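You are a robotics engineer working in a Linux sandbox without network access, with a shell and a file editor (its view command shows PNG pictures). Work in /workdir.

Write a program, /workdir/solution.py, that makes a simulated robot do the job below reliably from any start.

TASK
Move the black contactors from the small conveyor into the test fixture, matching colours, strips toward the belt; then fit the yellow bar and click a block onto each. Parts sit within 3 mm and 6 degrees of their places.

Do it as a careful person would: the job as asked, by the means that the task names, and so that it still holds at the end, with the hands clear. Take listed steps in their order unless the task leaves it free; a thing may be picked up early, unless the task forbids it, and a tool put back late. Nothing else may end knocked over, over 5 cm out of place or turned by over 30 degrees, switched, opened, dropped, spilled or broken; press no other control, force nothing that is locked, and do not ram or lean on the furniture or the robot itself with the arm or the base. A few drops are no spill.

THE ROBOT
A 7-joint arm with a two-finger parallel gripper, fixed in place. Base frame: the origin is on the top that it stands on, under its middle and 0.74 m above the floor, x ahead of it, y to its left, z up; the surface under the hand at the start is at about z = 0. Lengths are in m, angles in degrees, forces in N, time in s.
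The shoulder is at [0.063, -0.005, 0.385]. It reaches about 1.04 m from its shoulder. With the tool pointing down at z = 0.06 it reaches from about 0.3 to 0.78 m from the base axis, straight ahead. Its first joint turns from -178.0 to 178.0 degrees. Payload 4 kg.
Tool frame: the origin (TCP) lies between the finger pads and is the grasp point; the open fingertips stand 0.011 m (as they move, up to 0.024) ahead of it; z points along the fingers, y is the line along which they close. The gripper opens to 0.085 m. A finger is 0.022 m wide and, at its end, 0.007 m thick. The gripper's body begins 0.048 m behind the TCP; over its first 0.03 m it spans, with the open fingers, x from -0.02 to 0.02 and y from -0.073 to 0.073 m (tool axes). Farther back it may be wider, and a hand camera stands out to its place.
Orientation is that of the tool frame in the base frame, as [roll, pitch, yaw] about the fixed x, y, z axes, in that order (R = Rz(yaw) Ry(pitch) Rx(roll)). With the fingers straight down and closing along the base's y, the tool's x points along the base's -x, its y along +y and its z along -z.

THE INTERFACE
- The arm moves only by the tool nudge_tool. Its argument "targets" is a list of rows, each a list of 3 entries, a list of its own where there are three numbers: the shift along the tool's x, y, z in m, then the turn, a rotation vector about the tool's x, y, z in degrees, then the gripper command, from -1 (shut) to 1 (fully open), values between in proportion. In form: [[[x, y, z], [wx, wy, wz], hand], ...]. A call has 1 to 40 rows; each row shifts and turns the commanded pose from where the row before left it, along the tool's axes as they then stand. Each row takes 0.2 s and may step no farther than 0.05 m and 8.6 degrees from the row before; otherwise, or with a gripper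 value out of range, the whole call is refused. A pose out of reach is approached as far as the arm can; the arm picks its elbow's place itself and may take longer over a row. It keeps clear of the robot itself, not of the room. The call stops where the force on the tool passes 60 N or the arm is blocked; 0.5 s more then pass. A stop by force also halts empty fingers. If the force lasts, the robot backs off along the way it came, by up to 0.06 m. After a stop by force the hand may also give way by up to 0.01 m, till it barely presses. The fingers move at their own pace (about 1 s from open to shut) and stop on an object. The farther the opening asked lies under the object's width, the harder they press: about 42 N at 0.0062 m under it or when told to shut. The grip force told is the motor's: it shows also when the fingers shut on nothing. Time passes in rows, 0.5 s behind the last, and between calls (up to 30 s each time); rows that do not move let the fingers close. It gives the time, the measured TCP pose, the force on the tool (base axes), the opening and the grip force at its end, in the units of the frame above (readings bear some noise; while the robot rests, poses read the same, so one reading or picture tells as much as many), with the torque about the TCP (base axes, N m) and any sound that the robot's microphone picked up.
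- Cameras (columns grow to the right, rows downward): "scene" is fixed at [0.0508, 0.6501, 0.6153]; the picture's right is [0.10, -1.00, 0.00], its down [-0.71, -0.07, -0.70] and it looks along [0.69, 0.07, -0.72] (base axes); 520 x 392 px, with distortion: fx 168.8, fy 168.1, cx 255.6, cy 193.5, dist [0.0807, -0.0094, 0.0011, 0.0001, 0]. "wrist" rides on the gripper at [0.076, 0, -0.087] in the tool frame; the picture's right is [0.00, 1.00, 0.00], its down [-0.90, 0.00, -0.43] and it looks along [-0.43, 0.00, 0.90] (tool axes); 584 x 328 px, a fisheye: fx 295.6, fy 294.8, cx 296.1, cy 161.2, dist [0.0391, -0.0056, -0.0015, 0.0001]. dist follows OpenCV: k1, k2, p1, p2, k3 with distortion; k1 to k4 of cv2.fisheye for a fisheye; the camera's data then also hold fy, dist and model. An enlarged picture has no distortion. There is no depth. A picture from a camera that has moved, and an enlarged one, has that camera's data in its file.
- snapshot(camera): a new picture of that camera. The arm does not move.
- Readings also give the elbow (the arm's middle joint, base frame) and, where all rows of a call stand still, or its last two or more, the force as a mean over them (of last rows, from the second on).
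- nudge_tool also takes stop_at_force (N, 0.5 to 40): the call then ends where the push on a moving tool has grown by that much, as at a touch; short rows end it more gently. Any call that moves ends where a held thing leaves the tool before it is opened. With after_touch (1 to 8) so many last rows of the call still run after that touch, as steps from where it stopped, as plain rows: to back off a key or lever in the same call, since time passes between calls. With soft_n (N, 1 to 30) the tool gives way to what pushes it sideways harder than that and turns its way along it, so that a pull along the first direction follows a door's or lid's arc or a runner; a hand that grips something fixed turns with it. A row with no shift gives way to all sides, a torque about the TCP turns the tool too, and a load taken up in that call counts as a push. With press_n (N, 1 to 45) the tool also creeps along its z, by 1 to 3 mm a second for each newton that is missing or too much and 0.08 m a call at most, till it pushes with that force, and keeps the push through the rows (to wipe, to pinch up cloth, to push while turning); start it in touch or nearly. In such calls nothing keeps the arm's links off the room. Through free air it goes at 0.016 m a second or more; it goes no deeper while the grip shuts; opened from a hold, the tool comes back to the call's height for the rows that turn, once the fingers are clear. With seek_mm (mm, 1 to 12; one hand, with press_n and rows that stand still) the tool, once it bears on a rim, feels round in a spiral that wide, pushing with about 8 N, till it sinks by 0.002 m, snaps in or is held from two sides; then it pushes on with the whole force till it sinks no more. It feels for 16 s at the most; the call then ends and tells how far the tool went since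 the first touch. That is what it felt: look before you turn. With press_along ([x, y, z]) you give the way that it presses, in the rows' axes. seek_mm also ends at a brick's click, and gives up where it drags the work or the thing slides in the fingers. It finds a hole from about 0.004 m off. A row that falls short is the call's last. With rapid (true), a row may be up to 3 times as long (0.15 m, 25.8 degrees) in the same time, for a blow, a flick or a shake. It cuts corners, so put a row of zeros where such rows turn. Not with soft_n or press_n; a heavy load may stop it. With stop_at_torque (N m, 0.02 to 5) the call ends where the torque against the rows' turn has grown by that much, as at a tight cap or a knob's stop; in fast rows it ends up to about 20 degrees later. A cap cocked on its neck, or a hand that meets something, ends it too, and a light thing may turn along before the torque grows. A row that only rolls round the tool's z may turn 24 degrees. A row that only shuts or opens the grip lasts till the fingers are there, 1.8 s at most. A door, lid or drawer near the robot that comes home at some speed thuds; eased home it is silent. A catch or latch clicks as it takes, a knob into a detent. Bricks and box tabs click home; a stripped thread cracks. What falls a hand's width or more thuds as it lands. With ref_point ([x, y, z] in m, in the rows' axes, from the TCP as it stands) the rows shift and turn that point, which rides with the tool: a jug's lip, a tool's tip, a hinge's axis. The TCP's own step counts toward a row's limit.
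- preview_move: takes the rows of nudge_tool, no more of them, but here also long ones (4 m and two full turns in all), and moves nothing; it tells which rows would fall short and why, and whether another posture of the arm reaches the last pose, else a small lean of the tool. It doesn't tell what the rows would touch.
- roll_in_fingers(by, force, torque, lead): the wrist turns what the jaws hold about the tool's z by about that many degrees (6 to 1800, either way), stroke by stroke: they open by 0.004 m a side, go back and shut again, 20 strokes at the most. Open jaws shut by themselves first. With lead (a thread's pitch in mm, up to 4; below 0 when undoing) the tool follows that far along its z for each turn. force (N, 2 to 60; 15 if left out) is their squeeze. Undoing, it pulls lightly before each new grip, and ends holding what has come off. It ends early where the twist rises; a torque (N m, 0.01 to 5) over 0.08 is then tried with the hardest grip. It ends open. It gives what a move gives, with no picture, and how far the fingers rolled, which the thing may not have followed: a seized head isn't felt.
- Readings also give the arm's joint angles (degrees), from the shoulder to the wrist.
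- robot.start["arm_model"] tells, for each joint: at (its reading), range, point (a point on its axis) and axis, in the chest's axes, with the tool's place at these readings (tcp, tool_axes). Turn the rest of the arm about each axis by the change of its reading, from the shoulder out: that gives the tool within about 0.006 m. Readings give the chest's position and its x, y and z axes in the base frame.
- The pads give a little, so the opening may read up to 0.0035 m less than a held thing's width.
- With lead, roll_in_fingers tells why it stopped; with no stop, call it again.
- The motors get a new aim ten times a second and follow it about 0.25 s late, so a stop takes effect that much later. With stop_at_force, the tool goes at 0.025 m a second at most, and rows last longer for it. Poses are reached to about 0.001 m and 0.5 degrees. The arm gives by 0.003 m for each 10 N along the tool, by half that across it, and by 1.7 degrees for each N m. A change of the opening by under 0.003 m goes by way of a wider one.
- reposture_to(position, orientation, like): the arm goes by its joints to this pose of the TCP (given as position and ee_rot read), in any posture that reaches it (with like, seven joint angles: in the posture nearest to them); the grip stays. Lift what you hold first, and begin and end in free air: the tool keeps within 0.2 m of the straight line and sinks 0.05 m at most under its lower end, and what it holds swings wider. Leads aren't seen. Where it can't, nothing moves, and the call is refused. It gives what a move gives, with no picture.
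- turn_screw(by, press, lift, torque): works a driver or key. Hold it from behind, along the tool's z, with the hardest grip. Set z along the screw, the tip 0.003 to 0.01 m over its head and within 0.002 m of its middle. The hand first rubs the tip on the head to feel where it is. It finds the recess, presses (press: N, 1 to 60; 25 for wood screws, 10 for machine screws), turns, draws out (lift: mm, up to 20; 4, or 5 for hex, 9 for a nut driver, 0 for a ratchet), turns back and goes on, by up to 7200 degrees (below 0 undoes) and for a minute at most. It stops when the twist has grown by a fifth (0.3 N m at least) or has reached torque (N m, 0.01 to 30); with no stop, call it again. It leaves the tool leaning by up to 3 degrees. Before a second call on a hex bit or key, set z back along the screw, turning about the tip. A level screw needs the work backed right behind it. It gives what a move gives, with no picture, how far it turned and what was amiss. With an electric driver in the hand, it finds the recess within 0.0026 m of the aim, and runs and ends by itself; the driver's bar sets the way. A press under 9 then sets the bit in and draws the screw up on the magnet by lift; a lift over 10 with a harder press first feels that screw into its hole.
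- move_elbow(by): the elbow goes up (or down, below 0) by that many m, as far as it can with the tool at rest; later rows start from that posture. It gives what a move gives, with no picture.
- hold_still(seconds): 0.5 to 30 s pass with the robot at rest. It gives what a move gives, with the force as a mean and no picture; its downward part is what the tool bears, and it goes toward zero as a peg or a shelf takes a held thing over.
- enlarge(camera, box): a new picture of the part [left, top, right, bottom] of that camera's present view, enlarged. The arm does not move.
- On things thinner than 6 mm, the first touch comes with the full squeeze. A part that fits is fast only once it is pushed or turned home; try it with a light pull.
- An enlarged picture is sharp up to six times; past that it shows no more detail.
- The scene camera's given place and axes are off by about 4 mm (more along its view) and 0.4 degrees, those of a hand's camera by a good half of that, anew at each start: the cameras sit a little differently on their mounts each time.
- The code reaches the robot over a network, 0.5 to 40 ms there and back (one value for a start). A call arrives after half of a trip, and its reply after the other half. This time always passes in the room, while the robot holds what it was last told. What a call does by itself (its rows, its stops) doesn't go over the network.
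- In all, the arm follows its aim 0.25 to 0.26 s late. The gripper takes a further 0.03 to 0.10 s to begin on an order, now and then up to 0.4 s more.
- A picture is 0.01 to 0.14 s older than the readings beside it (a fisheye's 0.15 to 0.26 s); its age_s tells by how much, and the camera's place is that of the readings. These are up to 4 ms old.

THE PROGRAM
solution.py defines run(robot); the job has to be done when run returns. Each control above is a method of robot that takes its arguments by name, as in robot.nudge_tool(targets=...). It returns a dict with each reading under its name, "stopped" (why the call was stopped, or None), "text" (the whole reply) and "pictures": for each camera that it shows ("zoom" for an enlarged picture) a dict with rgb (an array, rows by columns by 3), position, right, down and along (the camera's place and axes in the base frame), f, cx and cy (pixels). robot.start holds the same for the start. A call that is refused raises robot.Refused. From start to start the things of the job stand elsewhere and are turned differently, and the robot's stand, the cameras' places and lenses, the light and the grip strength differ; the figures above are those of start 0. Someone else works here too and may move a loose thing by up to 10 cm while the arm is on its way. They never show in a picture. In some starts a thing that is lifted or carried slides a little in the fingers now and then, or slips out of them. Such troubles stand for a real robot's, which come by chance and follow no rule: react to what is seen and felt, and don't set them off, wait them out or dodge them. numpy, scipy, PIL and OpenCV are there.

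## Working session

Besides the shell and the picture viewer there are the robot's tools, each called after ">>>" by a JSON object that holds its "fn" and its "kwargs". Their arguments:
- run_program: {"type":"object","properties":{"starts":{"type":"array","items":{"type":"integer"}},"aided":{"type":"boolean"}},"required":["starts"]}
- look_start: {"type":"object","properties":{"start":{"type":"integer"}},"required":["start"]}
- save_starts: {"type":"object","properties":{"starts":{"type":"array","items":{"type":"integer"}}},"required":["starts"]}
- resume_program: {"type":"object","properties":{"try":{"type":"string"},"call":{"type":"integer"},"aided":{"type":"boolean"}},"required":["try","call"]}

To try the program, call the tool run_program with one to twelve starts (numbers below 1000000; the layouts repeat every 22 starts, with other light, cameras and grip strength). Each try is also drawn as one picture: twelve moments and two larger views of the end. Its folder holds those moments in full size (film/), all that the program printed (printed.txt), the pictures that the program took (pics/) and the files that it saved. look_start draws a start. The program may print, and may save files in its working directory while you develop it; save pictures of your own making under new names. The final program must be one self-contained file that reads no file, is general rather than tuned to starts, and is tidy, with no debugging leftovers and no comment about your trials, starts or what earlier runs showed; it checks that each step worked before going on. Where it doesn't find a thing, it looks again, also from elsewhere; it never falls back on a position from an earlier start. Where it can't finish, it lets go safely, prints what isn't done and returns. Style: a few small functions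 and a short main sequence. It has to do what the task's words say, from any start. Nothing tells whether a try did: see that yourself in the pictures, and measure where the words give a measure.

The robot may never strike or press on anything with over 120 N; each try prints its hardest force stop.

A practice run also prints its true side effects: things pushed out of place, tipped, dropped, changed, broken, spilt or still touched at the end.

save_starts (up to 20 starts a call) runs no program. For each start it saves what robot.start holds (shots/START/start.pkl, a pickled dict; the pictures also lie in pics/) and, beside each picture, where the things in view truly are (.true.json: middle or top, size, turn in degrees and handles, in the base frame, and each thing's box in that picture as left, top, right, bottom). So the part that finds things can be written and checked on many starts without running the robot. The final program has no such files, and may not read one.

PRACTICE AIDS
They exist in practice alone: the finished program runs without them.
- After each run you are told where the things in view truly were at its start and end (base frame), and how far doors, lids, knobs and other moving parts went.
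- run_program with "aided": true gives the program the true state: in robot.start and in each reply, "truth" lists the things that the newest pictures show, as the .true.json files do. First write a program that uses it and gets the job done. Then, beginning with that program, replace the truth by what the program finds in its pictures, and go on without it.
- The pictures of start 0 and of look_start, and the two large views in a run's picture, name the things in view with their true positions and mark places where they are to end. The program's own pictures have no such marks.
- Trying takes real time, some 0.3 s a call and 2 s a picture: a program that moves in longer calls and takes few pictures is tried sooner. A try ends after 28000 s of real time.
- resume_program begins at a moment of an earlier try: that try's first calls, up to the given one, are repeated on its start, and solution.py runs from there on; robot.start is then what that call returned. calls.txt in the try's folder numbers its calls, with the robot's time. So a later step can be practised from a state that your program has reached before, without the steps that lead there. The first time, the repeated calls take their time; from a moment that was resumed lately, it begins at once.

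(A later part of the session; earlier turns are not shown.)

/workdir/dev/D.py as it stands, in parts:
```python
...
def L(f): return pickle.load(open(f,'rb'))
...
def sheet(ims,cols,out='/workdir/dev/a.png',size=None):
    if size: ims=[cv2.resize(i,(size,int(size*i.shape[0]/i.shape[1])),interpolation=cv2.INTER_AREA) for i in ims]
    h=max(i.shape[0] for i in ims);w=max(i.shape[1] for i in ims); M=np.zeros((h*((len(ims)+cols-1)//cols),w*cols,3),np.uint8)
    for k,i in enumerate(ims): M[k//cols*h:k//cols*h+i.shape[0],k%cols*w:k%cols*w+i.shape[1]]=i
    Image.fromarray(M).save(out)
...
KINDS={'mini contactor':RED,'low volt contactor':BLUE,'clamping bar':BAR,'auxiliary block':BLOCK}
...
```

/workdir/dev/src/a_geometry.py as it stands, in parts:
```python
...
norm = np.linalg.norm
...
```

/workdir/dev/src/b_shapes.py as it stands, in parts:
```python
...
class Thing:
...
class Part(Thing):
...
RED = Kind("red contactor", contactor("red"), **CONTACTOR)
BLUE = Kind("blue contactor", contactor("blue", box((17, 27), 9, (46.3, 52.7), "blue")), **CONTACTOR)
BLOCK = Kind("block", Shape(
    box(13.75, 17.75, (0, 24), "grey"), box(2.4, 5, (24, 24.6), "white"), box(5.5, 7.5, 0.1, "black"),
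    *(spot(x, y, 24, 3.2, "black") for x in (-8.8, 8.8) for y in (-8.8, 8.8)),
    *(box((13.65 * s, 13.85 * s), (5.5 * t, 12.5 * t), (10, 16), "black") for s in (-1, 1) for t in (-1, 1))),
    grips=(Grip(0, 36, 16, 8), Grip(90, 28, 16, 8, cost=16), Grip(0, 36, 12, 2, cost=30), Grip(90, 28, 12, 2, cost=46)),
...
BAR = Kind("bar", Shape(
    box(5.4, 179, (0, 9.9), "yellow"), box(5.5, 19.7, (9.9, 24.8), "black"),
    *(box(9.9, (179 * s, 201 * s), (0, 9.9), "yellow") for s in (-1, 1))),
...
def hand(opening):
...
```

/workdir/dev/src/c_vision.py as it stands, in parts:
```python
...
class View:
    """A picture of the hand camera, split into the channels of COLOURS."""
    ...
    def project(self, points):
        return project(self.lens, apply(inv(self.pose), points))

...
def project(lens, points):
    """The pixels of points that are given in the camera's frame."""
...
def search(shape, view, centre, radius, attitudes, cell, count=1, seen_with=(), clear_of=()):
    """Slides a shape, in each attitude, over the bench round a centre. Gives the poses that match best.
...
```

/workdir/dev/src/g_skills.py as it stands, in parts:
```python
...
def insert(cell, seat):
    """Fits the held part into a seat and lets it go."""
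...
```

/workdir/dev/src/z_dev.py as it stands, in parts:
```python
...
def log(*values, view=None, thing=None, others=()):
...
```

```bash
cd /workdir; cat > dev/rec.sh <<'E'
#!/bin/bash
# recovery story of a run
cut -c1-${W:-200} /workdir/runs/$1/log.txt | grep -E "INJECT|TROUBLE|UNKNOWN|sighting|set down|Traceback|Error|thud| plan .* [0-9]{3}\.|refine .* 0\.[0-4]" | awk '/sighting/{k=$1; if(k==last) next; last=k} {print}' | sed -E 's/contactor//g;s/TRUE-EST/d/;s/ t[0-9]+ / /;s/<[^>]*>//;s/dyaw \S+//;s/  */ /g;s/\.0([],])/\1/g' | cut -c1-${C:-130}
E
chmod +x dev/rec.sh; for n in 4 14 12; do echo "== $n"; dev/rec.sh 021_start$n | head -48; done
```

```text
== 4
c16 refine red 0.74 [o001] d [ 0.1 -0.2 0.5] tilt 0/0.0
c17 refine blue 0.78 [o002] d [ 0.1 -0.2 0.5] tilt 0/0.0
c20 refine red 0.81 [o003] d [-0.3 0.2 0.5] tilt 0/0.0
c21 refine blue 0.78 [o004] d [0. 0.1 0.5] tilt 0/0.0
c27 refine bar 0.90 [o006] d [-0.7 0.6 0.6] tilt 0/0.0
c28 refine bar 0.66 [o007] d [-0.7 8.8 0.6] tilt 0/0.0
c29 refine bar 0.69 [o008] d [-0.6 -6. 0.6] tilt 0/0.0
c30 refine bar 0.46 [o009] d [-1. 55.7 0.6] tilt 0/0.0
c33 refine block 0.57 [o010] d [ 0.1 -0.3 -0.3] tilt 0/0.0
c34 refine block 0.55 [o011] d [-0.1 0.1 -0.3] tilt 0/0.0
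c37 refine block 0.76 [o012] d [-0.5 -0.3 -0.3] tilt 0/0.0
c40 refine block 0.73 [o013] d [-0.1 -0.2 -0.3] tilt 0/0.0
c47 refine block 0.68 [o014] d [-0.7 -0.7 -0.3] tilt 0/0.0
c49 refine blue 0.75 [o015] d [ 0.3 -0.1 0.5] tilt 0/0.0
c53 INJECT blue 5 22 
c54 TROUBLE a part slipped out of the fingers 
c57 refine blue 0.79 [o016] d [ 0.1 -0. 0.5] tilt 0/0.0
c60 refine red 0.80 [o017] d [-0.1 0.4 0.5] tilt 0/0.0
c66 UNKNOWN [('low ', [50, -108, 41], 46)] window [118, -143, 58] 3 
c66 sighting 230 blue 0.68 0.38 [o018] d [-0.2 0.4 0.5] tilt 46/46.9
c72 UNKNOWN [('low ', [50, -108, 41], 46)] window [50, -109, 41] 3 
c72 sighting 90 blue 0.77 0.46 [o020] d [-0.2 0.2 1.3] tilt 46/45.5
c75 refine blue 0.86 [o022] d [-0.4 0.2 1.3] tilt 46/45.5
c87 refine blue 0.74 [o024] d [-0.1 0.7 0.5] tilt 0/0.0
c89 refine red 0.79 [o025] d [ 0.5 -0.3 0.5] tilt 0/0.0
c101 refine red 0.83 [o027] d [-0.1 0.5 0.5] tilt 0/0.0
c103 refine blue 0.86 [o028] d [ 0.2 -0.1 0.5] tilt 0/0.0
c115 refine blue 0.79 [o030] d [-0.1 0.5 0.5] tilt 0/0.0
c115 plan red 10.99 58 70 5.00 32.19 5.02 19.54 
c117 refine red 0.80 [o031] d [-0. 0.1 0.5] tilt 0/0.0
c130 refine red 0.83 [o033] d [-0.5 -0.1 0.5] tilt 0/0.0
c132 refine red 0.89 [o034] d [ 0.3 -0.2 0.5] tilt 0/0.0
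c145 refine red 0.83 [o036] d [ 0.8 -0.1 0.5] tilt 0/0.0
c148 refine blue 0.79 [o037] d [0.1 0.6 0.5] tilt 0/0.0
c151 refine red 0.79 [o038] d [-0.4 0.6 0.5] tilt 0/0.0
c154 refine blue 0.78 [o039] d [-0.1 0.4 0.5] tilt 0/0.0
c157 refine red 0.86 [o040] d [-0.3 -0.3 0.5] tilt 0/0.0
c160 refine red 0.77 [o041] d [ 0.4 -0.2 0.5] tilt 0/0.0
c162 refine bar 0.80 [o042] d [-0.3 -0.6 0.6] tilt 0/0.0
c166 INJECT bar 1 14 
c167 TROUBLE a part slipped out of the fingers 
c173 UNKNOWN [('clam', [-101, 84, 13], 0)] window [-101, 82, 58] 3 
c173 sighting 230 bar 0.88 35.69 [o043] d [-0.2 -0. 0.5] tilt 0/0.7
c179 UNKNOWN [('clam', [-101, 84, 13], 0)] window [-101, 84, 12] 3 
c179 sighting 90 bar 0.82 35.85 [o045] d [ 0. -0.4 1.1] tilt 0/0.3
c181 refine bar 0.80 [o047] d [ 0.1 -0.5 1.1] tilt 0/0.3
c197 refine bar 0.80 [o049] d [ 0.1 -1.8 -0.4] tilt 0/0.0
c200 refine bar 0.74 [o050] d [-0.1 -0.5 -0.4] tilt 0/0.0
== 14
c17 refine red 0.79 [o001] d [-0.1 0.2 0.5] tilt 0/0.0
c18 refine blue 0.77 [o002] d [-0. 0.2 0.5] tilt 0/0.0
c21 refine red 0.82 [o003] d [-0.3 0.2 0.5] tilt 0/0.0
c22 refine blue 0.82 [o004] d [-0.3 0.4 0.5] tilt 0/0.0
c25 refine red 0.75 [o005] d [-0.1 0.2 0.5] tilt 0/0.0
c28 refine bar 0.87 [o006] d [-0.7 1. 0.6] tilt 0/0.0
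c29 refine bar 0.79 [o007] d [-19.6 2.7 0.6] tilt 0/0.0
c30 refine bar 0.85 [o008] d [3.1 0.5 0.6] tilt 0/0.0
c31 refine bar 0.71 [o009] d [37.1 -2.6 0.6] tilt 0/0.0
c34 refine block 0.70 [o010] d [ 0.1 0.1 -0.3] tilt 0/0.0
c35 refine block 0.60 [o011] d [-0.4 -0.3 -0.3] tilt 0/0.0
c40 refine block 0.74 [o012] d [-0.4 0.2 -0.3] tilt 0/0.0
c41 refine block 0.67 [o013] d [-0. 0.7 -0.3] tilt 0/0.0
c50 refine block 0.78 [o014] d [-0.3 0.3 -0.3] tilt 0/0.0
c52 refine blue 0.70 [o015] d [0.1 0.1 0.5] tilt 0/0.0
c64 refine blue 0.82 [o017] d [-0.3 0.4 0.5] tilt 0/0.0
c64 plan red 0.03 58 70 0.00 44.16 0.03 25.19 
c66 refine red 0.80 [o018] d [ 0.3 -0.4 0.5] tilt 0/0.0
c78 refine red 0.85 [o020] d [0.1 0.3 0.4] tilt 0/0.0
c80 refine blue 0.79 [o021] d [ 0. -0.1 0.5] tilt 0/0.0
c92 refine blue 0.89 [o023] d [ 0.5 -0.2 0.6] tilt 0/0.0
c94 refine red 0.79 [o024] d [0.2 0. 0.5] tilt 0/0.0
c98 INJECT red 8 16 
c99 ! nudge_tool None thud [0.5401, -0.2897, 0.0762] 0.06 [-1.5, -0.4, 4.4] 
c100 TROUBLE the red is not seen between the fingers 
c101 TROUBLE a part slipped out of the fingers 
c104 refine blue 0.81 [o027] d [-0.1 0.4 0.5] tilt 0/0.0
c107 refine red 0.84 [o028] d [-0. 0.3 0.5] tilt 0/0.0
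c113 UNKNOWN [('mini', [-79, 2, 40], 24)] window [-1, 1, 58] 3 
c113 sighting 230 red 0.69 0.80 [o029] d [ 0.1 -0.5 1.2] tilt 24/24.2
c119 UNKNOWN [('mini', [-79, 2, 40], 24)] window [-80, 2, 39] 3 
c119 sighting 90 red 0.82 0.57 [o031] d [-0.2 -0.5 0.9] tilt 24/23.7
c121 refine red 0.80 [o033] d [ 0.1 -0.4 0.9] tilt 24/23.7
c134 refine red 0.83 [o035] d [0.8 0.4 0.5] tilt 0/0.0
c136 refine red 0.87 [o036] d [-0.1 0.3 0.5] tilt 0/0.0
c149 refine red 0.85 [o038] d [ 0.3 -0.2 0.5] tilt 0/0.0
c152 refine red 0.82 [o039] d [0.8 0.4 0.5] tilt 0/0.0
c155 refine blue 0.83 [o040] d [-0.5 0.3 0.5] tilt 0/0.0
c158 refine red 0.80 [o041] d [-0. 0.2 0.4] tilt 0/0.0
c161 refine blue 0.78 [o042] d [ 0.6 -0.7 0.6] tilt 0/0.0
c164 refine red 0.80 [o043] d [-0.1 0.2 0.5] tilt 0/0.0
c164 plan bar 45.05 12 24 0.00 12.93 0.03 29.33 
c166 refine bar 0.81 [o044] d [-1. 0.5 0.6] tilt 0/0.0
c170 INJECT bar 7 14 
c171 TROUBLE a part slipped out of the fingers 
c177 UNKNOWN [('clam', [-28, 1, 78], 7)] window [-130, 11, 58] 3 
c177 sighting 230 bar 0.50 -11.24 [o045] d [-19.2 -32.8 -19.1] tilt 0/114.4
c183 UNKNOWN [('clam', [-28, 1, 78], 7)] window [-130, -139, 58] 3 
== 12
c16 refine red 0.85 [o001] d [0.3 0.4 0.5] tilt 0/0.0
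c17 refine blue 0.68 [o002] d [-0.2 0.1 0.5] tilt 0/0.0
c20 refine red 0.83 [o003] d [ 0.2 -0. 0.5] tilt 0/0.0
c21 refine blue 0.78 [o004] d [0.1 0.2 0.5] tilt 0/0.0
c24 refine red 0.80 [o005] d [-0.4 0.2 0.5] tilt 0/0.0
c27 refine bar 0.83 [o006] d [0.1 1.6 0.6] tilt 0/0.0
c28 refine bar 0.61 [o007] d [ -5.8 -20.6 0.6] tilt 0/0.0
c29 refine bar 0.76 [o008] d [ 4.4 18.2 0.6] tilt 0/0.0
c32 refine block 0.74 [o009] d [-0.1 0.3 -0.3] tilt 0/0.0
c33 refine block 0.60 [o010] d [-0.6 0.1 -0.3] tilt 0/0.0
c34 refine block 0.66 [o011] d [-0.7 0.2 -0.3] tilt 0/0.0
c39 refine block 0.70 [o012] d [-0.4 -0.3 -0.3] tilt 0/0.0
c40 refine block 0.70 [o013] d [-0.6 -0.5 -0.3] tilt 0/0.0
c42 refine blue 0.72 [o014] d [0.3 0. 0.5] tilt 0/0.0
c46 INJECT blue 16 23 
c47 TROUBLE a part slipped out of the fingers 
c53 UNKNOWN [('low ', [20, 16, 44], 90)] window [-0, 70, 58] 3 
c53 sighting 230 blue 0.52 -4.81 [o015] d [ 20.5 -117.1 45.7] tilt 90/95.7
c59 UNKNOWN [('low ', [20, 16, 44], 90)] window [-0, 133, -2] 3 
c65 UNKNOWN [('low ', [20, 16, 44], 90)] window [17, 16, 48] 3 
c65 sighting 90 blue 0.73 -0.01 [o017] d [-0.8 -0.1 -0.2] tilt 90/90.6
c65 plan blue 100.32 58 70 50.64 -40.51 39.99 78.06 
c68 refine blue 0.81 [o019] d [-0.4 0.2 -0.2] tilt 90/90.6
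c74 set down 
c79 refine blue 0.78 [o020] d [-0.1 -0.2 0.5] tilt 0/0.0
c79 plan blue 0.03 58 70 0.02 104.72 0.02 20.85 
c81 refine blue 0.89 [o021] d [-0.5 0.3 0.5] tilt 0/0.0
c93 refine blue 0.80 [o023] d [-0.2 0.5 0.5] tilt 0/0.0
c95 refine red 0.75 [o024] d [0.4 0.8 0.5] tilt 0/0.0
c107 refine red 0.81 [o026] d [0. 0.6 0.5] tilt 0/0.0
c109 refine blue 0.87 [o027] d [ 0.1 -0.3 0.5] tilt 0/0.0
c121 refine blue 0.78 [o029] d [-0.1 0.4 0.5] tilt 0/0.0
c121 plan red 11.07 58 70 5.00 33.71 5.01 19.59 
c123 refine red 0.80 [o030] d [ 0.6 -0.1 0.5] tilt 0/0.0
c127 INJECT red 3 18 
c128 TROUBLE a part slipped out of the fingers 
c131 refine blue 0.40 [o031] d [0.1 0.4 0.5] tilt 0/0.0
c134 refine red 0.87 [o032] d [-0.3 -0. 0.5] tilt 0/0.0
c140 UNKNOWN [('low ', [-1, 70, 41], 0), ('mini', [53, 82, 77], 46)] window [129, 42, 58] 3 
c140 sighting 230 red 0.69 2.20 [o033] d [0.9 0.3 0.5] tilt 46/45.1
c146 UNKNOWN [('low ', [-1, 70, 41], 0), ('mini', [53, 82, 77], 46)] window [52, 81, 76] 3 
c146 sighting 90 red 0.79 2.65 [o035] d [ 0.3 0.4 -0.5] tilt 46/45.5
c152 UNKNOWN [('low ', [-1, 70, 41], 0)] window [0, 69, 58] 3 
c152 sighting 230 blue 0.66 -3.05 [o037] d [1.2 2.1 0.1] tilt 0/4.7
c158 UNKNOWN [('low ', [-1, 70, 41], 0)] window [-2, 68, 41] 3 
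c158 sighting 90 blue 0.72 -2.54 [o039] d [0. 1.7 0.7] tilt 0/4.1
c158 plan blue 101.03 45 51 4.10 110.39 0.02 14.28 
c160 refine blue 0.80 [o041] d [-0.1 2.1 0.7] tilt 0/4.1
```

```bash
cd /workdir && cat > dev/rec.py <<'E'
import sys,re
for run in sys.argv[1:]:
    print('==',run); on=False; out=[]; last=None; unk=None; skipped=0
    for l in open(f'/workdir/runs/{run}/log.txt'):
        l=re.sub(r'\s+',' ',l).replace(' contactor','').strip(); c=l.split(' ')[0]; b=' '.join(l.split(' ')[2:])
        if 'INJECT' in l: out.append(f'{c} {b}'); continue
        if 'TROUBLE' in l: on=True; out.append(f"{c} !! {re.sub('<.*','',b[8:])}"); unk=None; continue
        if 'Traceback' in l or 'Error' in l or 'File' in l: out.append(l[:160]); continue
        if not on: continue
        if 'UNKNOWN' in l:
            u=b.split(' window')[0][8:].replace('.0','').replace("'",'').replace(', ',' '); w=b.split('window ')[1].replace('.0','').replace(', ',' ')
            if u!=unk and u!='[]': out.append(f'   true {u}'); unk=u
            out.append(f'   {c} {w}')
        elif 'sighting' in l and c!=last:
            last=c; m=re.search(r'sighting (\d+) \S+ (\S+) <.*> (\S+) \[o\d+\](?: TRUE-EST \[(.*?)\].*tilt (\S+))?',l)
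            d=sum(float(v)**2 for v in (m[4] or '999').split())**.5; out[-1]+=f' {"F" if int(m[1])>150 else "N"} q{m[2]} g{float(m[3]):.0f} d{d:.0f} t{m[5]}'
        elif 'refine' in l:
            m=re.search(r'refine (\S+) (\S+) ',l)
            if float(m[2])<(0.5 if m[1]=='block' else 0.65): out.append(f'   {c} refine {m[1]} {m[2]} '+l.split('TRUE-EST')[-1][:40])
        elif ' plan ' in l:
            v=b.split(); out.append(f'   {c} plan {v[1]} cost {float(v[2]):.0f} w{v[3]}/{v[4]} lean {float(v[5]):.0f}>{float(v[7]):.0f} to {" ".join(v[9:12])}')
        elif 'set down' in l: out.append(f'   {c} {b}')
        elif 'gripped' in l: out[-1]+=f' gap {b.split()[1]}'
        elif 'hover' in l: on=False
    k=0; res=[]
    for o in out:
        if re.match(r'   c\d+ \[',o):
            k+=1
            if k>int(__import__('os').environ.get('K',4)): skipped+=1; lastline=o; continue
        elif not o.startswith('   true'):
            if skipped: res.append(f'   (+{skipped}) {lastline.strip()}')
            k=skipped=0
        elif skipped: continue
        res.append(o)
    if skipped: res.append(f'   (+{skipped}) {lastline.strip()}')
    print('\n'.join(res))
E
python3 dev/rec.py 021_start4 | tail -8; python3 dev/rec.py 021_start14 | tail -32;  python3 dev/rec.py 021_start12 | tail -42
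```

```text
   c179 [-101 84 12] 3 N q0.82 g36 d1 t0/0.3
   c179 plan bar cost 44 w12/24 lean 0>0 to <-22.2 0.0 55.0 gap 10.80
c232 INJECT block 13 21
c233 !! a part slipped out of the fingers 
   true [(auxi [29 -197 24] 90)]
   c239 [0 -177 58] 3 F q0.55 g1 d1 t90/89.8
   c245 [29 -196 25] 3 N q0.64 g0 d1 t90/90.3
   c245 plan block cost 20 w36/48 lean 0>0 to <0.0 -140.0 67.0 gap 36.10
== 021_start14
c98 INJECT red 8 16
c100 !! the red is not seen between the fingers 
c101 !! a part slipped out of the fingers 
   true [(mini [-79 2 40] 24)]
   c113 [-1 1 58] 3 F q0.69 g1 d1 t24/24.2
   c119 [-80 2 39] 3 N q0.82 g1 d1 t24/23.7
   c119 plan red cost 61 w58/64 lean 24>0 to <0.0 0.0 10.0 gap 57.60
c170 INJECT bar 7 14
c171 !! a part slipped out of the fingers 
   true [(clam [-28 1 78] 7)]
   c177 [-130 11 58] 3 F q0.50 g-11 d43 t0/114.4
   c183 [-130 -139 58] 3 F q0.37 g-1 d44 t0/128.3
   c189 [-34 -145 69] 3 N q0.63 g2 d53 t0/95.1
   c195 [-130 161 58] 3 F q0.35 g-2 d35 t0/107.1
   (+4) c219 [-28 1 77] 3 N q0.83 g-3 d1 t7/5.2
   c219 plan bar cost 65 w12/24 lean 5>0 to <-22.2 0.0 55.0 gap 11.10
c242 INJECT block 13 35
c243 !! a part slipped out of the fingers 
   true [(auxi [-89 -78 12] 0)]
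   c249 [-97 -98 58] 3 F q0.33 g-5 d53 t0/106.2
   c255 [-49 -144 20] 3 N q0.27 g-3 d42 t0/91.6
   c261 [-90 -75 11] 3 N q0.63 g13 d0 t0/0.5
   c261 plan block cost 17 w28/40 lean 0>0 to <0.0 140.0 67.0 gap 28.10
c293 INJECT block 14 25
c294 !! a part slipped out of the fingers 
   true [(auxi [10 -99 77] 155)]
   c300 [2 -144 58] 3 F q0.64 g-0 d2 t155/155.2
   c306 [9 -98 76] 3 N q0.66 g0 d1 t155/155.8
   c306 plan block cost 137 w28/40 lean 35>45 to <-120.0 -100.0 17.7 gap 27.80
   c315 set down <0.7 0.9 1.3 | 0.2 -0.1 -0.1>
   c320 plan block cost 10 w36/48 lean 0>0 to <-0.0 -70.0 67.0 gap 36.20
   c158 [-2 68 41] 3 N q0.72 g-3 d2 t0/4.1
   c158 plan blue cost 101 w45/51 lean 4>0 to <-120.0 -100.0 0.0 gap 45.60
   c166 set down <-0.3 0.4 0.1 | 0.4 -0.2 0.1>
   c171 plan blue cost 0 w58/70 lean 0>0 to <-120.0 -100.0 0.0 gap 57.40
   c179 set down <0.0 0.4 -0.1 | -0.1 0.4 -0.3>
   c184 plan blue cost 0 w58/70 lean 0>0 to <-120.0 -100.0 0.0 gap 57.70
   c192 set down <-1.6 0.1 0.0 | -0.1 0.2 0.3>
   c197 plan blue cost 0 w58/70 lean 0>0 to <-120.0 -100.0 0.0 gap 57.40
   c205 set down <-0.1 -0.1 0.4 | -0.1 0.3 0.2>
   c210 plan blue cost 0 w58/70 lean 0>0 to <-120.0 -100.0 0.0 gap 57.40
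   c218 set down <-0.4 0.3 -0.1 | -0.4 -0.2 -0.2>
   c223 plan blue cost 0 w58/70 lean 0>0 to <-120.0 -100.0 0.0 gap 57.60
c229 !! a part slipped out of the fingers 
   true [(low  [-120 -114 31] 0) (mini [48 83 49] 71)]
   c235 [-120 -99 58] 3 F q0.78 g29 d1 t0/0.3
   c241 [-120 -114 30] 3 N q0.75 g29 d1 t0/1.5
   c241 plan blue cost 2 w58/70 lean 2>0 to <-120.0 -100.0 0.0 gap 57.80
c247 INJECT blue 6 11
c248 !! a part slipped out of the fingers 
   true [(low  [-119 -96 31] 0) (mini [48 83 49] 71)]
   c254 [-121 -116 58] 3 F q0.69 g26 d1 t0/0.4
   c260 [-119 -96 30] 3 N q0.74 g26 d1 t0/1.1
   c260 plan blue cost 1 w58/70 lean 1>0 to <-120.0 -100.0 0.0 gap 57.90
   c268 set down <-1.1 0.9 0.5 | 0.0 -0.0 0.2>
   c273 plan blue cost 0 w58/70 lean 0>0 to <-120.0 -100.0 0.0 gap 57.60
   c281 set down <-1.1 -0.1 -0.3 | 0.0 0.1 0.2>
   c286 plan blue cost 0 w58/70 lean 0>0 to <-120.0 -100.0 0.0 gap 57.70
   c294 set down <-0.9 0.4 0.2 | -0.1 0.3 0.2>
   c299 plan blue cost 0 w58/70 lean 0>0 to <-120.0 -100.0 0.0 gap 57.70
   c307 set down <-0.4 1.5 0.1 | -0.1 0.3 -0.2>
   c312 plan blue cost 0 w58/70 lean 0>0 to <-120.0 -100.0 0.0 gap 57.50
   c320 set down <-0.5 0.6 0.2 | -0.1 0.1 -0.2>
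   c325 plan blue cost 0 w58/70 lean 0>0 to <-120.0 -100.0 0.0 gap 57.50
   c333 set down <0.3 0.6 0.7 | 0.1 -0.1 -0.2>
   c338 plan blue cost 0 w58/70 lean 0>0 to <-120.0 -100.0 0.0 gap 57.50
   c346 set down <0.2 0.5 0.2 | 0.2 0.1 -0.0>
   c351 plan blue cost 0 w58/70 lean 0>0 to <-120.0 -100.0 0.0 gap 57.70
   c359 set down <-1.0 0.1 0.2 | 0.2 0.1 -0.0>
   c364 plan blue cost 0 w58/70 lean 0>0 to <-120.0 -100.0 0.0 gap 57.50
   c372 set down <-1.6 -1.1 0.0 | -0.2 -0.0 -0.4>
   c377 plan blue cost 0 w58/70 lean 0>0 to <-120.0 -100.0 0.0 gap 57.70
c383 !! a part slipped out of the fingers 
```

```bash
cd /workdir && python3 dev/rec.py 021_start13 021_start10 021_start11
```

```text
== 021_start13
c51 INJECT blue 4 23
c52 !! a part slipped out of the fingers 
   true [(low  [-159 -213 29] 90) (auxi [-138 -281 12] 0) (auxi [-100 -182 12] 0) (auxi [-23 -300 12] 0)]
   c67 [132 -198 58] 3 F q0.31 g-27 d92 t0/142.0
   c73 [132 -348 58] 3 F q0.22 g-19 d65 t0/111.6
   c79 [132 -48 58] 3 F q0.31 g13 d86 t0/114.9
   c85 [44 -28 110] 3 N q0.31 g33 d104 t0/149.0
   (+10) c147 [160 -48 58] 3 F q0.27 g-8 d52 t0/112.5
   c147 plan red cost 10 w58/70 lean 0>0 to <0.0 -0.0 10.0 gap 57.50
== 021_start10
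c168 !! the fingers did not get hold of a block 
   c171 refine block 0.00  [39.2 -9.6 -0.3] dyaw 10.5 tilt 0/0.0
   true [(auxi [-166 -247 12] 0)]
   c186 [-125 -282 58] 3 F q0.56 g35 d0 t0/1.3
   c192 [-166 -247 12] 3 N q0.65 g35 d1 t0/0.4
   c192 plan block cost 45 w28/40 lean 5>5 to <-0.0 -70.0 67.0 gap 27.90
c198 INJECT block 12 17
c225 INJECT block 6 15
c226 !! a part slipped out of the fingers 
   true [(auxi [-309 -67 12] 0)]
   c232 [-39 -212 58] 3 F q0.33 g-4 d61 t0/71.4
   c239 [-48 -134 4] 3 N q0.27 g-5 d46 t0/95.6
   c245 [-3 -204 82] 3 N q0.27 g-1 d71 t0/96.5
   c251 [-14 -208 105] 3 N q0.27 g3 d77 t0/114.0
   (+15) c341 [-308 -67 13] 3 N q0.65 g197 d1 t0/0.4
   c341 plan block cost 16 w36/48 lean 0>0 to <0.0 -140.0 67.0 gap 35.90
== 021_start11
c140 INJECT bar 1 14
c141 !! a part slipped out of the fingers 
   true [(clam [-138 -16 13] 0)]
   c147 [-137 -17 58] 3 F q0.82 g30 d0 t0/0.5
   c153 [-138 -16 13] 3 N q0.84 g30 d1 t0/0.4
   c153 plan bar cost 57 w12/18 lean 0>0 to <-22.2 0.0 55.0 gap 10.70
c180 INJECT block 9 24
c181 !! a part slipped out of the fingers 
   true [(auxi [-185 -307 14] 90)]
   c187 [-16 -187 58] 3 F q0.37 g-9 d21 t0/165.8
   c193 [-16 -337 58] 3 F q0.42 g-11 d1 t0/6.4
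   c199 [-16 -37 58] 3 F q0.39 g-2 d35 t0/94.5
   c205 [-2 -105 46] 3 N q0.38 g-6 d36 t0/161.6
   (+16) c303 [44 -18 51] 3 N q0.44 g-7 d42 t0/89.9
   c303 plan block cost 216 w36/42 lean 49>40 to <-120.0 -350.0 0.1 gap 36.50
   c311 set down <0.6 1.5 1.2 | 0.1 0.2 0.1>
   c316 plan block cost 66 w36/48 lean 15>15 to <0.0 70.0 67.0 gap 36.00
c375 INJECT block 11 21
c376 !! a part slipped out of the fingers 
   true [(auxi [58 -29 14] 90)]
   c382 [69 -139 58] 3 F q0.37 g-0 d147 t0/78.1
   c388 [119 -226 84] 3 N q0.33 g-6 d145 t0/97.8
   c394 [69 -289 58] 3 F q0.16 g-4 d171 t0/94.5
   c400 [69 11 58] 3 F q0.40 g-15 d18 t0/111.1
   (+13) c477 [160 11 58] 3 F q0.40 g-8 d25 t90/91.0
```

```bash
cd /workdir && cat > dev/S.py <<'E'
from D import *
KN={k.name:k for k in (RED,BLUE,BLOCK,BAR)}
def load(f):
    d=L(f); kind=KN[d['kind']]
    views=[View(l,p,Thing(hand(85),h)) for l,p,h in d['views']]
    others=[Part(KN[n],p) if n in KN else Thing(globals()[n],p) for n,p in d['others']]
    known=[t for t in others if isinstance(t,Part)]
    cands=[x for x in d['truth'] if KINDS.get(x['name']) is kind and all(norm(np.array(x['centre'])*1000-t.middle)>6 for t in known)]
    inside=[x for x in cands if (np.abs(np.array(x['centre'])*1000-d['centre'])<d['reach']+3).all()]
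    return dict(f=f,kind=kind,views=views,others=others,centre=d['centre'],reach=d['reach'],true=inside[0] if inside else None,fx=d['fixture'],cands=cands)
if __name__=='__main__':
    for run in sys.argv[1:]:
        pos=[];neg=[]
        for f in sorted(glob.glob(f'/workdir/runs/{run}/s[0-9]*.pkl')):
            d=L(f); s=load(f); tag=f[-7:-4]+('F' if s['reach'][0]>50 else 'N')+s['kind'].name[:3]
            (pos if s['true'] else neg).append(tag)
        print(run,'POS',' '.join(pos),'NEG',len(neg))
E
export OMP_NUM_THREADS=1; python3 dev/S.py 021_start{4,10,11,12,13,14}; python3 - <<'E'
import sys; sys.path.insert(0,'/workdir/dev')
from S import *
ims=[]
for f in ['021_start11/s400','021_start14/s249','021_start4/s239']:
    s=load(f'/workdir/runs/{f}.pkl')
    for v in s['views']:
        im=(255*(v.lens['rgb']/255)**0.65).astype(np.uint8).copy()
        cv2.circle(im,tuple(v.project(np.array(s['true']['centre'])[None]*1000)[0].astype(int)),45,(255,0,255),1); ims.append(im)
print(ims[0].shape); sheet(ims,3,size=420)
E
```

```text
021_start4 POS 066Fblu 072Nblu 173Fbar 179Nbar 239Fblo 245Nblo NEG 0
021_start10 POS 186Fblo 192Nblo 335Fblo 341Nblo NEG 17
021_start11 POS 147Fbar 153Nbar 247Fblo 254Nblo 400Fblo NEG 34
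021_start12 POS 053Fblu 065Nblu 140Fred 146Nred 152Fblu 158Nblu 235Fblu 241Nblu 254Fblu 260Nblu NEG 1
021_start13 POS 266Fblo 328Fblo 340Fblo 346Nblo 395Fblo NEG 41
021_start14 POS 113Fred 119Nred 213Fbar 219Nbar 249Fblo 261Nblo 300Fblo 306Nblo NEG 7
(584, 584, 3)
```

View /workdir/dev/a.png

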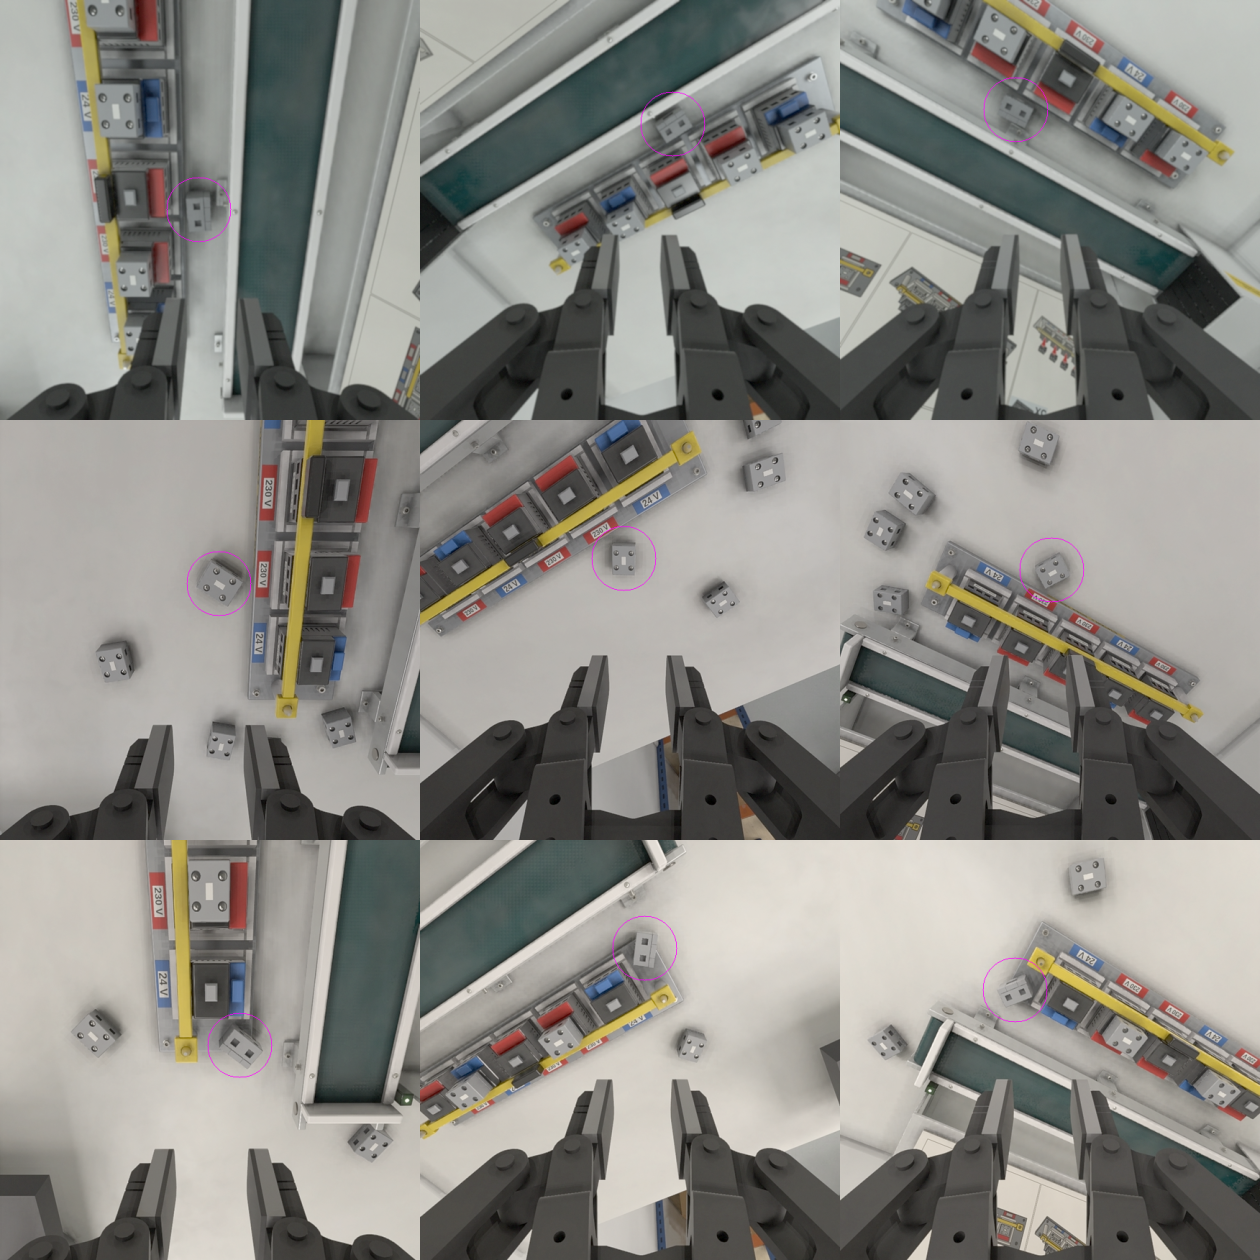

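```bash
cd /workdir; ls dev/src; wc -l dev/src/*.py; cat dev/build.sh; cat dev/src/a_geometry.py dev/src/b_shapes.py
```

```text
a_geometry.py
b_shapes.py
c_vision.py
d_arm.py
e_cell.py
f_survey.py
g_skills.py
h_main.py
z_dev.py
   70 dev/src/a_geometry.py
  218 dev/src/b_shapes.py
  279 dev/src/c_vision.py
  106 dev/src/d_arm.py
   74 dev/src/e_cell.py
  164 dev/src/f_survey.py
  181 dev/src/g_skills.py
   96 dev/src/h_main.py
  121 dev/src/z_dev.py
 1309 total
#!/bin/bash
cd /workdir; python3 - <<'P'
import glob
open('solution.py','w').write('\n'.join(open(f).read() for f in sorted(glob.glob('dev/src/*.py'))))
P
python3 -m py_compile solution.py && wc -l solution.py
"""Loads the contactors from the belt into the test fixture, fits the clamping bar and clicks on the blocks.

Lengths are in mm and angles in degrees; poses are 4 x 4 matrices in the base frame.
"""
import copy
import functools
import itertools
from dataclasses import dataclass

import cv2
import numpy as np
from scipy.spatial.transform import Rotation

inv = np.linalg.inv
norm = np.linalg.norm


class Trouble(Exception):
    """A step did not work."""


# ---------------------------------------------------------------- poses

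def shift(x=0.0, y=0.0, z=0.0):
    pose = np.eye(4)
    pose[:3, 3] = x, y, z
    return pose


def turn(x=0.0, y=0.0, z=0.0):
    pose = np.eye(4)
    pose[:3, :3] = cv2.Rodrigues(np.radians([x, y, z]))[0]
    return pose


def rotvec(pose):
    return Rotation.from_matrix(pose[:3, :3]).as_rotvec(degrees=True)


def apply(pose, points):
    return np.asarray(points, float) @ pose[:3, :3].T + pose[:3, 3]


def nudged(pose, step):
    """The pose after a shift and a turn (six numbers) in its own axes."""
    return pose @ shift(*step[:3]) @ turn(*step[3:])


def tilt(pose):
    """How far the z axis of a pose is from straight up."""
    return np.degrees(np.arccos(np.clip(pose[2, 2], -1, 1)))


def apart(first, second, points):
    """How far the points move at most from one pose to the other."""
    return norm(apply(first, points) - apply(second, points), axis=1).max()


def grid(*spans):
    """Every combination of one value from each span, as rows."""
    return np.stack(np.meshgrid(*spans, indexing="ij"), axis=-1).reshape(-1, len(spans)).astype(float)


def bearing(vector):
    return np.degrees(np.arctan2(vector[1], vector[0]))


def wrap(angle):
    return (angle + 180) % 360 - 180


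# ---------------------------------------------------------------- shapes

# How a colour ranks in each picture channel: brightness, redness, blueness, and red or blue.
COLOURS = {"black": (0, 0, 0, 0), "grey": (1, 0, 0, 0), "bench": (2, 0, 0, 0), "white": (3, 0, 0, 0),
           "red": (1, 9, 0, 0), "blue": (1, 0, 9, 0), "yellow": (1, 0, -9, 0), "label": (1, 0, 0, 9)}


def box(x, y, z, colour, disc=False):
    """A box from its three ranges, where a single number spans from minus to plus."""
    ranges = [(-r, r) if np.isscalar(r) else sorted(r) for r in (x, y, z)]
    return *np.transpose(ranges), COLOURS[colour], disc


def spot(x, y, z, radius, colour):
    """A round mark or hole on a face that looks up."""
    return box((x - radius, x + radius), (y - radius, y + radius), (z - 0.1, z + 0.05), colour, disc=True)


class Shape:
    """A rigid body made of coloured boxes."""

    def __init__(self, *boxes):
        self.low, self.high, self.colour, self.disc = (np.array(column) for column in zip(*boxes))
        self.centres, self.halves = (self.high + self.low) / 2, (self.high - self.low) / 2
        self.corners = grid(*zip(self.low.min(0), self.high.max(0)))
        self.middle = self.corners.mean(0)
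        self.radius = norm(self.corners[0] - self.middle)

    def distance(self, points):
        """How far each point is from the body; negative inside it."""
        over = np.abs(points[:, None] - self.centres) - self.halves
        return (norm(np.maximum(over, 0), axis=2) + np.minimum(over.max(2), 0)).min(1)

    def cast(self, eye, points):
        """Where the rays from the eye to the points first meet the body (1 at the point), and its colour there."""
        rays = (points - eye)[:, None] + 1e-9
        ends = (self.low - eye) / rays, (self.high - eye) / rays
        enter, leave = np.minimum(*ends).max(2), np.maximum(*ends).min(2)
        hit = (enter < leave) & (enter > 0)
        if self.disc.any():
            offsets = eye + enter[:, self.disc, None] * rays - self.centres[self.disc]
            hit[:, self.disc] &= norm(offsets[..., :2], axis=2) < self.halves[self.disc, 0]
        enter = np.where(hit, enter, np.inf)
        return enter.min(1), self.colour[enter.argmin(1)]

    def edges(self):
        """Points on the body's outer edges, and the edges' directions there."""
        points, directions = [], []
        for centre, half, disc in zip(self.centres, self.halves, self.disc):
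            if disc:
                angles = np.arange(14) * np.pi / 7
                ring = np.c_[np.cos(angles), np.sin(angles), 0 * angles]
                points += list(centre + half * (ring + [0, 0, 1]))
                directions += list(np.cross([0, 0, 1], ring))
                continue
            for axis in np.flatnonzero(half > 1.5):
                count = int(np.clip(half[axis] / 1.3, 4, 60))
                spans = [[-1, 1] if size > 0.5 else [0] for size in half]
                spans[axis] = np.linspace(-1, 1, count + 2)[1:-1]
                for place in itertools.product(*spans):
                    points.append(centre + half * place)
                    directions.append(np.eye(3)[axis])
        points, directions = np.array(points), np.array(directions)
        outer = self.distance(points) > -0.2
        return points[outer], directions[outer]

    def sketch(self):
        """The same body with fewer edge points, and of a long one only those round its middle."""
        sketch, near = copy.copy(self), norm(self.edges[0] - self.middle, axis=1) < 50
        sketch.edges, sketch.radius = [column[near][::3] for column in self.edges], min(self.radius, 50)
        return sketch

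    def skin(self):
        """Points spread over the body's surface, for judging its clearance."""
        points = []
        for centre, half in zip(self.centres, self.halves):
            if half.min() > 0.5:
                spacing = np.clip(1.2 * half.min(), 6, 16)
                spread = grid(*(np.linspace(-1, 1, 2 + int(2 * size / spacing)) for size in half))
                points += list(centre + half * spread[np.abs(spread).max(1) == 1])
        return np.array(points)


@dataclass(eq=False)
class Thing:
    shape: Shape
    pose: np.ndarray

    @property
    def middle(self):
        return apply(self.pose, self.shape.middle)


class Part(Thing):
    def __init__(self, kind, pose):
        super().__init__(kind.shape, pose)
        self.kind, self.in_doubt = kind, False

    def sits_in(self, seat):
        return self.kind is seat.kind and any(apart(self.pose @ turn(z=spin), seat.pose, self.shape.corners) < 4
                                              for spin in self.kind.turns)


def gap(thing, others):
    """How far a thing is from the nearest of the others; negative if it overlaps one."""
    points = apply(thing.pose, np.r_[thing.shape.skin, thing.shape.centres])
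    return min(other.shape.distance(apply(inv(other.pose), points)).min() for other in others)


def clearance(points, things):
    """How far each point is from the bench and from the things; exact up to 20 mm."""
    gaps = points[:, 2].copy()
    for thing in things:
        local = apply(inv(thing.pose), points)
        near = (np.abs(local - thing.shape.middle) < thing.shape.corners[-1] - thing.shape.middle + 20).all(1)
        if near.any():
            gaps[near] = np.minimum(gaps[near], thing.shape.distance(local[near]))
    return gaps


# The parts stand on their origin, with y along the fixture's row and x toward the belt once they are in place.

@dataclass
class Grip:
    """A way to close the fingers on a part."""
    closing: float  # their turn about the part's z axis
    width: float  # the part's width between them
    pivot: float  # the height at which the pads bear
    depth: float  # how far the fingertips go beyond that
    cost: float = 0


@dataclass(eq=False)
class Kind:
    name: str
    shape: Shape
    grips: tuple
    faces: tuple  # the turns from upright that lay it on another face
    turns: tuple  # the turns about z that leave it the same
    lookalike: float  # a turn about z that could be mistaken for none
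    good: float  # the share of matching edges from which it counts as seen
    hover: float  # from how high over its seat it is lowered in


def contactor(colour, *extras):
    return Shape(box(28.9, 22.4, (0, 12), "black"), box(28.5, 22, (12, 44), "black"), box(14.9, 22, (44, 56.8), "black"),
                 box(5, 7, (56.8, 61), "grey"), box((15.6, 28.4), 22.1, (44, 46.4), colour),
                 box((-15.2, -15), 19, (47, 55.5), "white"),
                 *(spot(-22.3, y, 44, 3.1, "black") for y in (-16.5, -5.5, 5.5, 16.5)), *extras)


SIDES = (turn(y=90), turn(y=-90), turn(x=90), turn(x=-90))
CONTACTOR = dict(grips=(Grip(90, 58, 32, 12), Grip(0, 45, 32, 12, cost=26)), faces=SIDES,
                 turns=(0,), lookalike=180, good=0.6, hover=16)
RED = Kind("red contactor", contactor("red"), **CONTACTOR)
BLUE = Kind("blue contactor", contactor("blue", box((17, 27), 9, (46.3, 52.7), "blue")), **CONTACTOR)
BLOCK = Kind("block", Shape(
    box(13.75, 17.75, (0, 24), "grey"), box(2.4, 5, (24, 24.6), "white"), box(5.5, 7.5, 0.1, "black"),
    *(spot(x, y, 24, 3.2, "black") for x in (-8.8, 8.8) for y in (-8.8, 8.8)),
    *(box((13.65 * s, 13.85 * s), (5.5 * t, 12.5 * t), (10, 16), "black") for s in (-1, 1) for t in (-1, 1))),
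    grips=(Grip(0, 36, 16, 8), Grip(90, 28, 16, 8, cost=16), Grip(0, 36, 12, 2, cost=30), Grip(90, 28, 12, 2, cost=46)),
    faces=(*SIDES, turn(x=180)), turns=(0, 180), lookalike=90, good=0.47, hover=10)
BAR = Kind("bar", Shape(
    box(5.4, 179, (0, 9.9), "yellow"), box(5.5, 19.7, (9.9, 24.8), "black"),
    *(box(9.9, (179 * s, 201 * s), (0, 9.9), "yellow") for s in (-1, 1))),
    grips=(Grip(90, 12, 21, 5), Grip(0, 40, 21.5, 1, cost=200)), faces=SIDES[:2],
    turns=(0, 180), lookalike=0, good=0.65, hover=30)

# The fixture's frame lies on the bench under its middle pocket.
POCKETS = (-140, -70, 0, 70, 140)
FLOOR, BELT = 10, 60
BAR_SEAT = shift(-22.2, 0, 55)
BLOCK_SEAT = shift(z=57)


def markings(y):
    return [box((-53.45, -40), (y - 22.15, y + 22.15), (FLOOR, FLOOR + 0.2), "label"),
            box((-51.3, -42), (y - 12.2, y + 12.2), (FLOOR + 0.2, FLOOR + 0.4), "white"),
            *(spot(18.1, y + side, FLOOR - 0.2, 1.9, "yellow") for side in (-11.1, 11.1))]


def rims(y):
    return [*(box((30 * s, 37.9 * s), (y - 31.35, y + 31.35), (FLOOR, 22), "white") for s in (-1, 1)),
            *(box(30, (y + 23.5 * s, y + 31.35 * s), (FLOOR, 22), "white") for s in (-1, 1))]


ROW = Shape(*(piece for y in POCKETS for piece in markings(y)[:2] + rims(y)))
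MARKINGS = Shape(*(mark for y in POCKETS for mark in markings(y)))
FIXTURE = Shape(box((-54.5, 41.3), 208, (0, FLOOR - 0.3), "grey"), *(rim for y in POCKETS for rim in rims(y)),
                *(box((-22.2 - r, -22.2 + r), (y - r, y + r), z, "white")
                  for y in (-190.4, 190.4) for r, z in ((8, (FLOOR, 55)), (3, (55, 76)))))
CONVEYOR = Shape(box((88, 174), (-276, 300), (0, 54), "white"), box((96, 166), (-274, 300), (54, BELT), "black"),
                 box((88, 96), (-243, 300), (54, 66), "white"), box((166, 174), (-243, 300), (54, 66), "white"),
                 box((86, 175), (-252, -243), (54, 86), "white"), box((174, 186), (-240, -226), (54, 78), "black"),
                 box((78, 182), (250, 400), (0, 150), "white"), box((198, 420), 235, (0, 110), "bench"))
LEAFLET, LEAFLET_POSE = Shape(box((0, 60), 235, (0, 340), "bench")), shift(198, 0, 110) @ turn(y=35)
STAND = Shape(box((-90, 121), (-130, 222), (68, 101), "black"), box((-90, 121), 110, (0, 68), "grey"),
              box((5, 115), 55, (101, 440), "white"), box((-75, 5), (130, 210), (101, 900), "black"))


def fingertip(opening):
    """How far the fingertips stand ahead of the TCP."""
    return np.sqrt(57.15 ** 2 - (opening / 2 - 5.5) ** 2) - 32.5


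@functools.lru_cache(None)
def hand(opening):
    tip, pad = fingertip(opening), opening / 2
    fingers = [box(x, (side * pad, side * (pad + thick)), (tip - back, tip - front), "black")
               for side in (-1, 1) for x, thick, back, front in ((11, 7, 38, 0), (14, 14, 42, 18), (14, 23, 46, 32), (20, 31, 70, 43))]
    return Shape(*fingers, box(20, max(pad + 31, 64), (-100, -48), "black"), box(38, 42, (-150, -62), "black"),
                 box((38, 102), 25, (-130, -72), "black"), box((-66, -38), 28, (-130, -76), "black"),
                 box((-46, 95), 46, (-310, -140), "white"))
```

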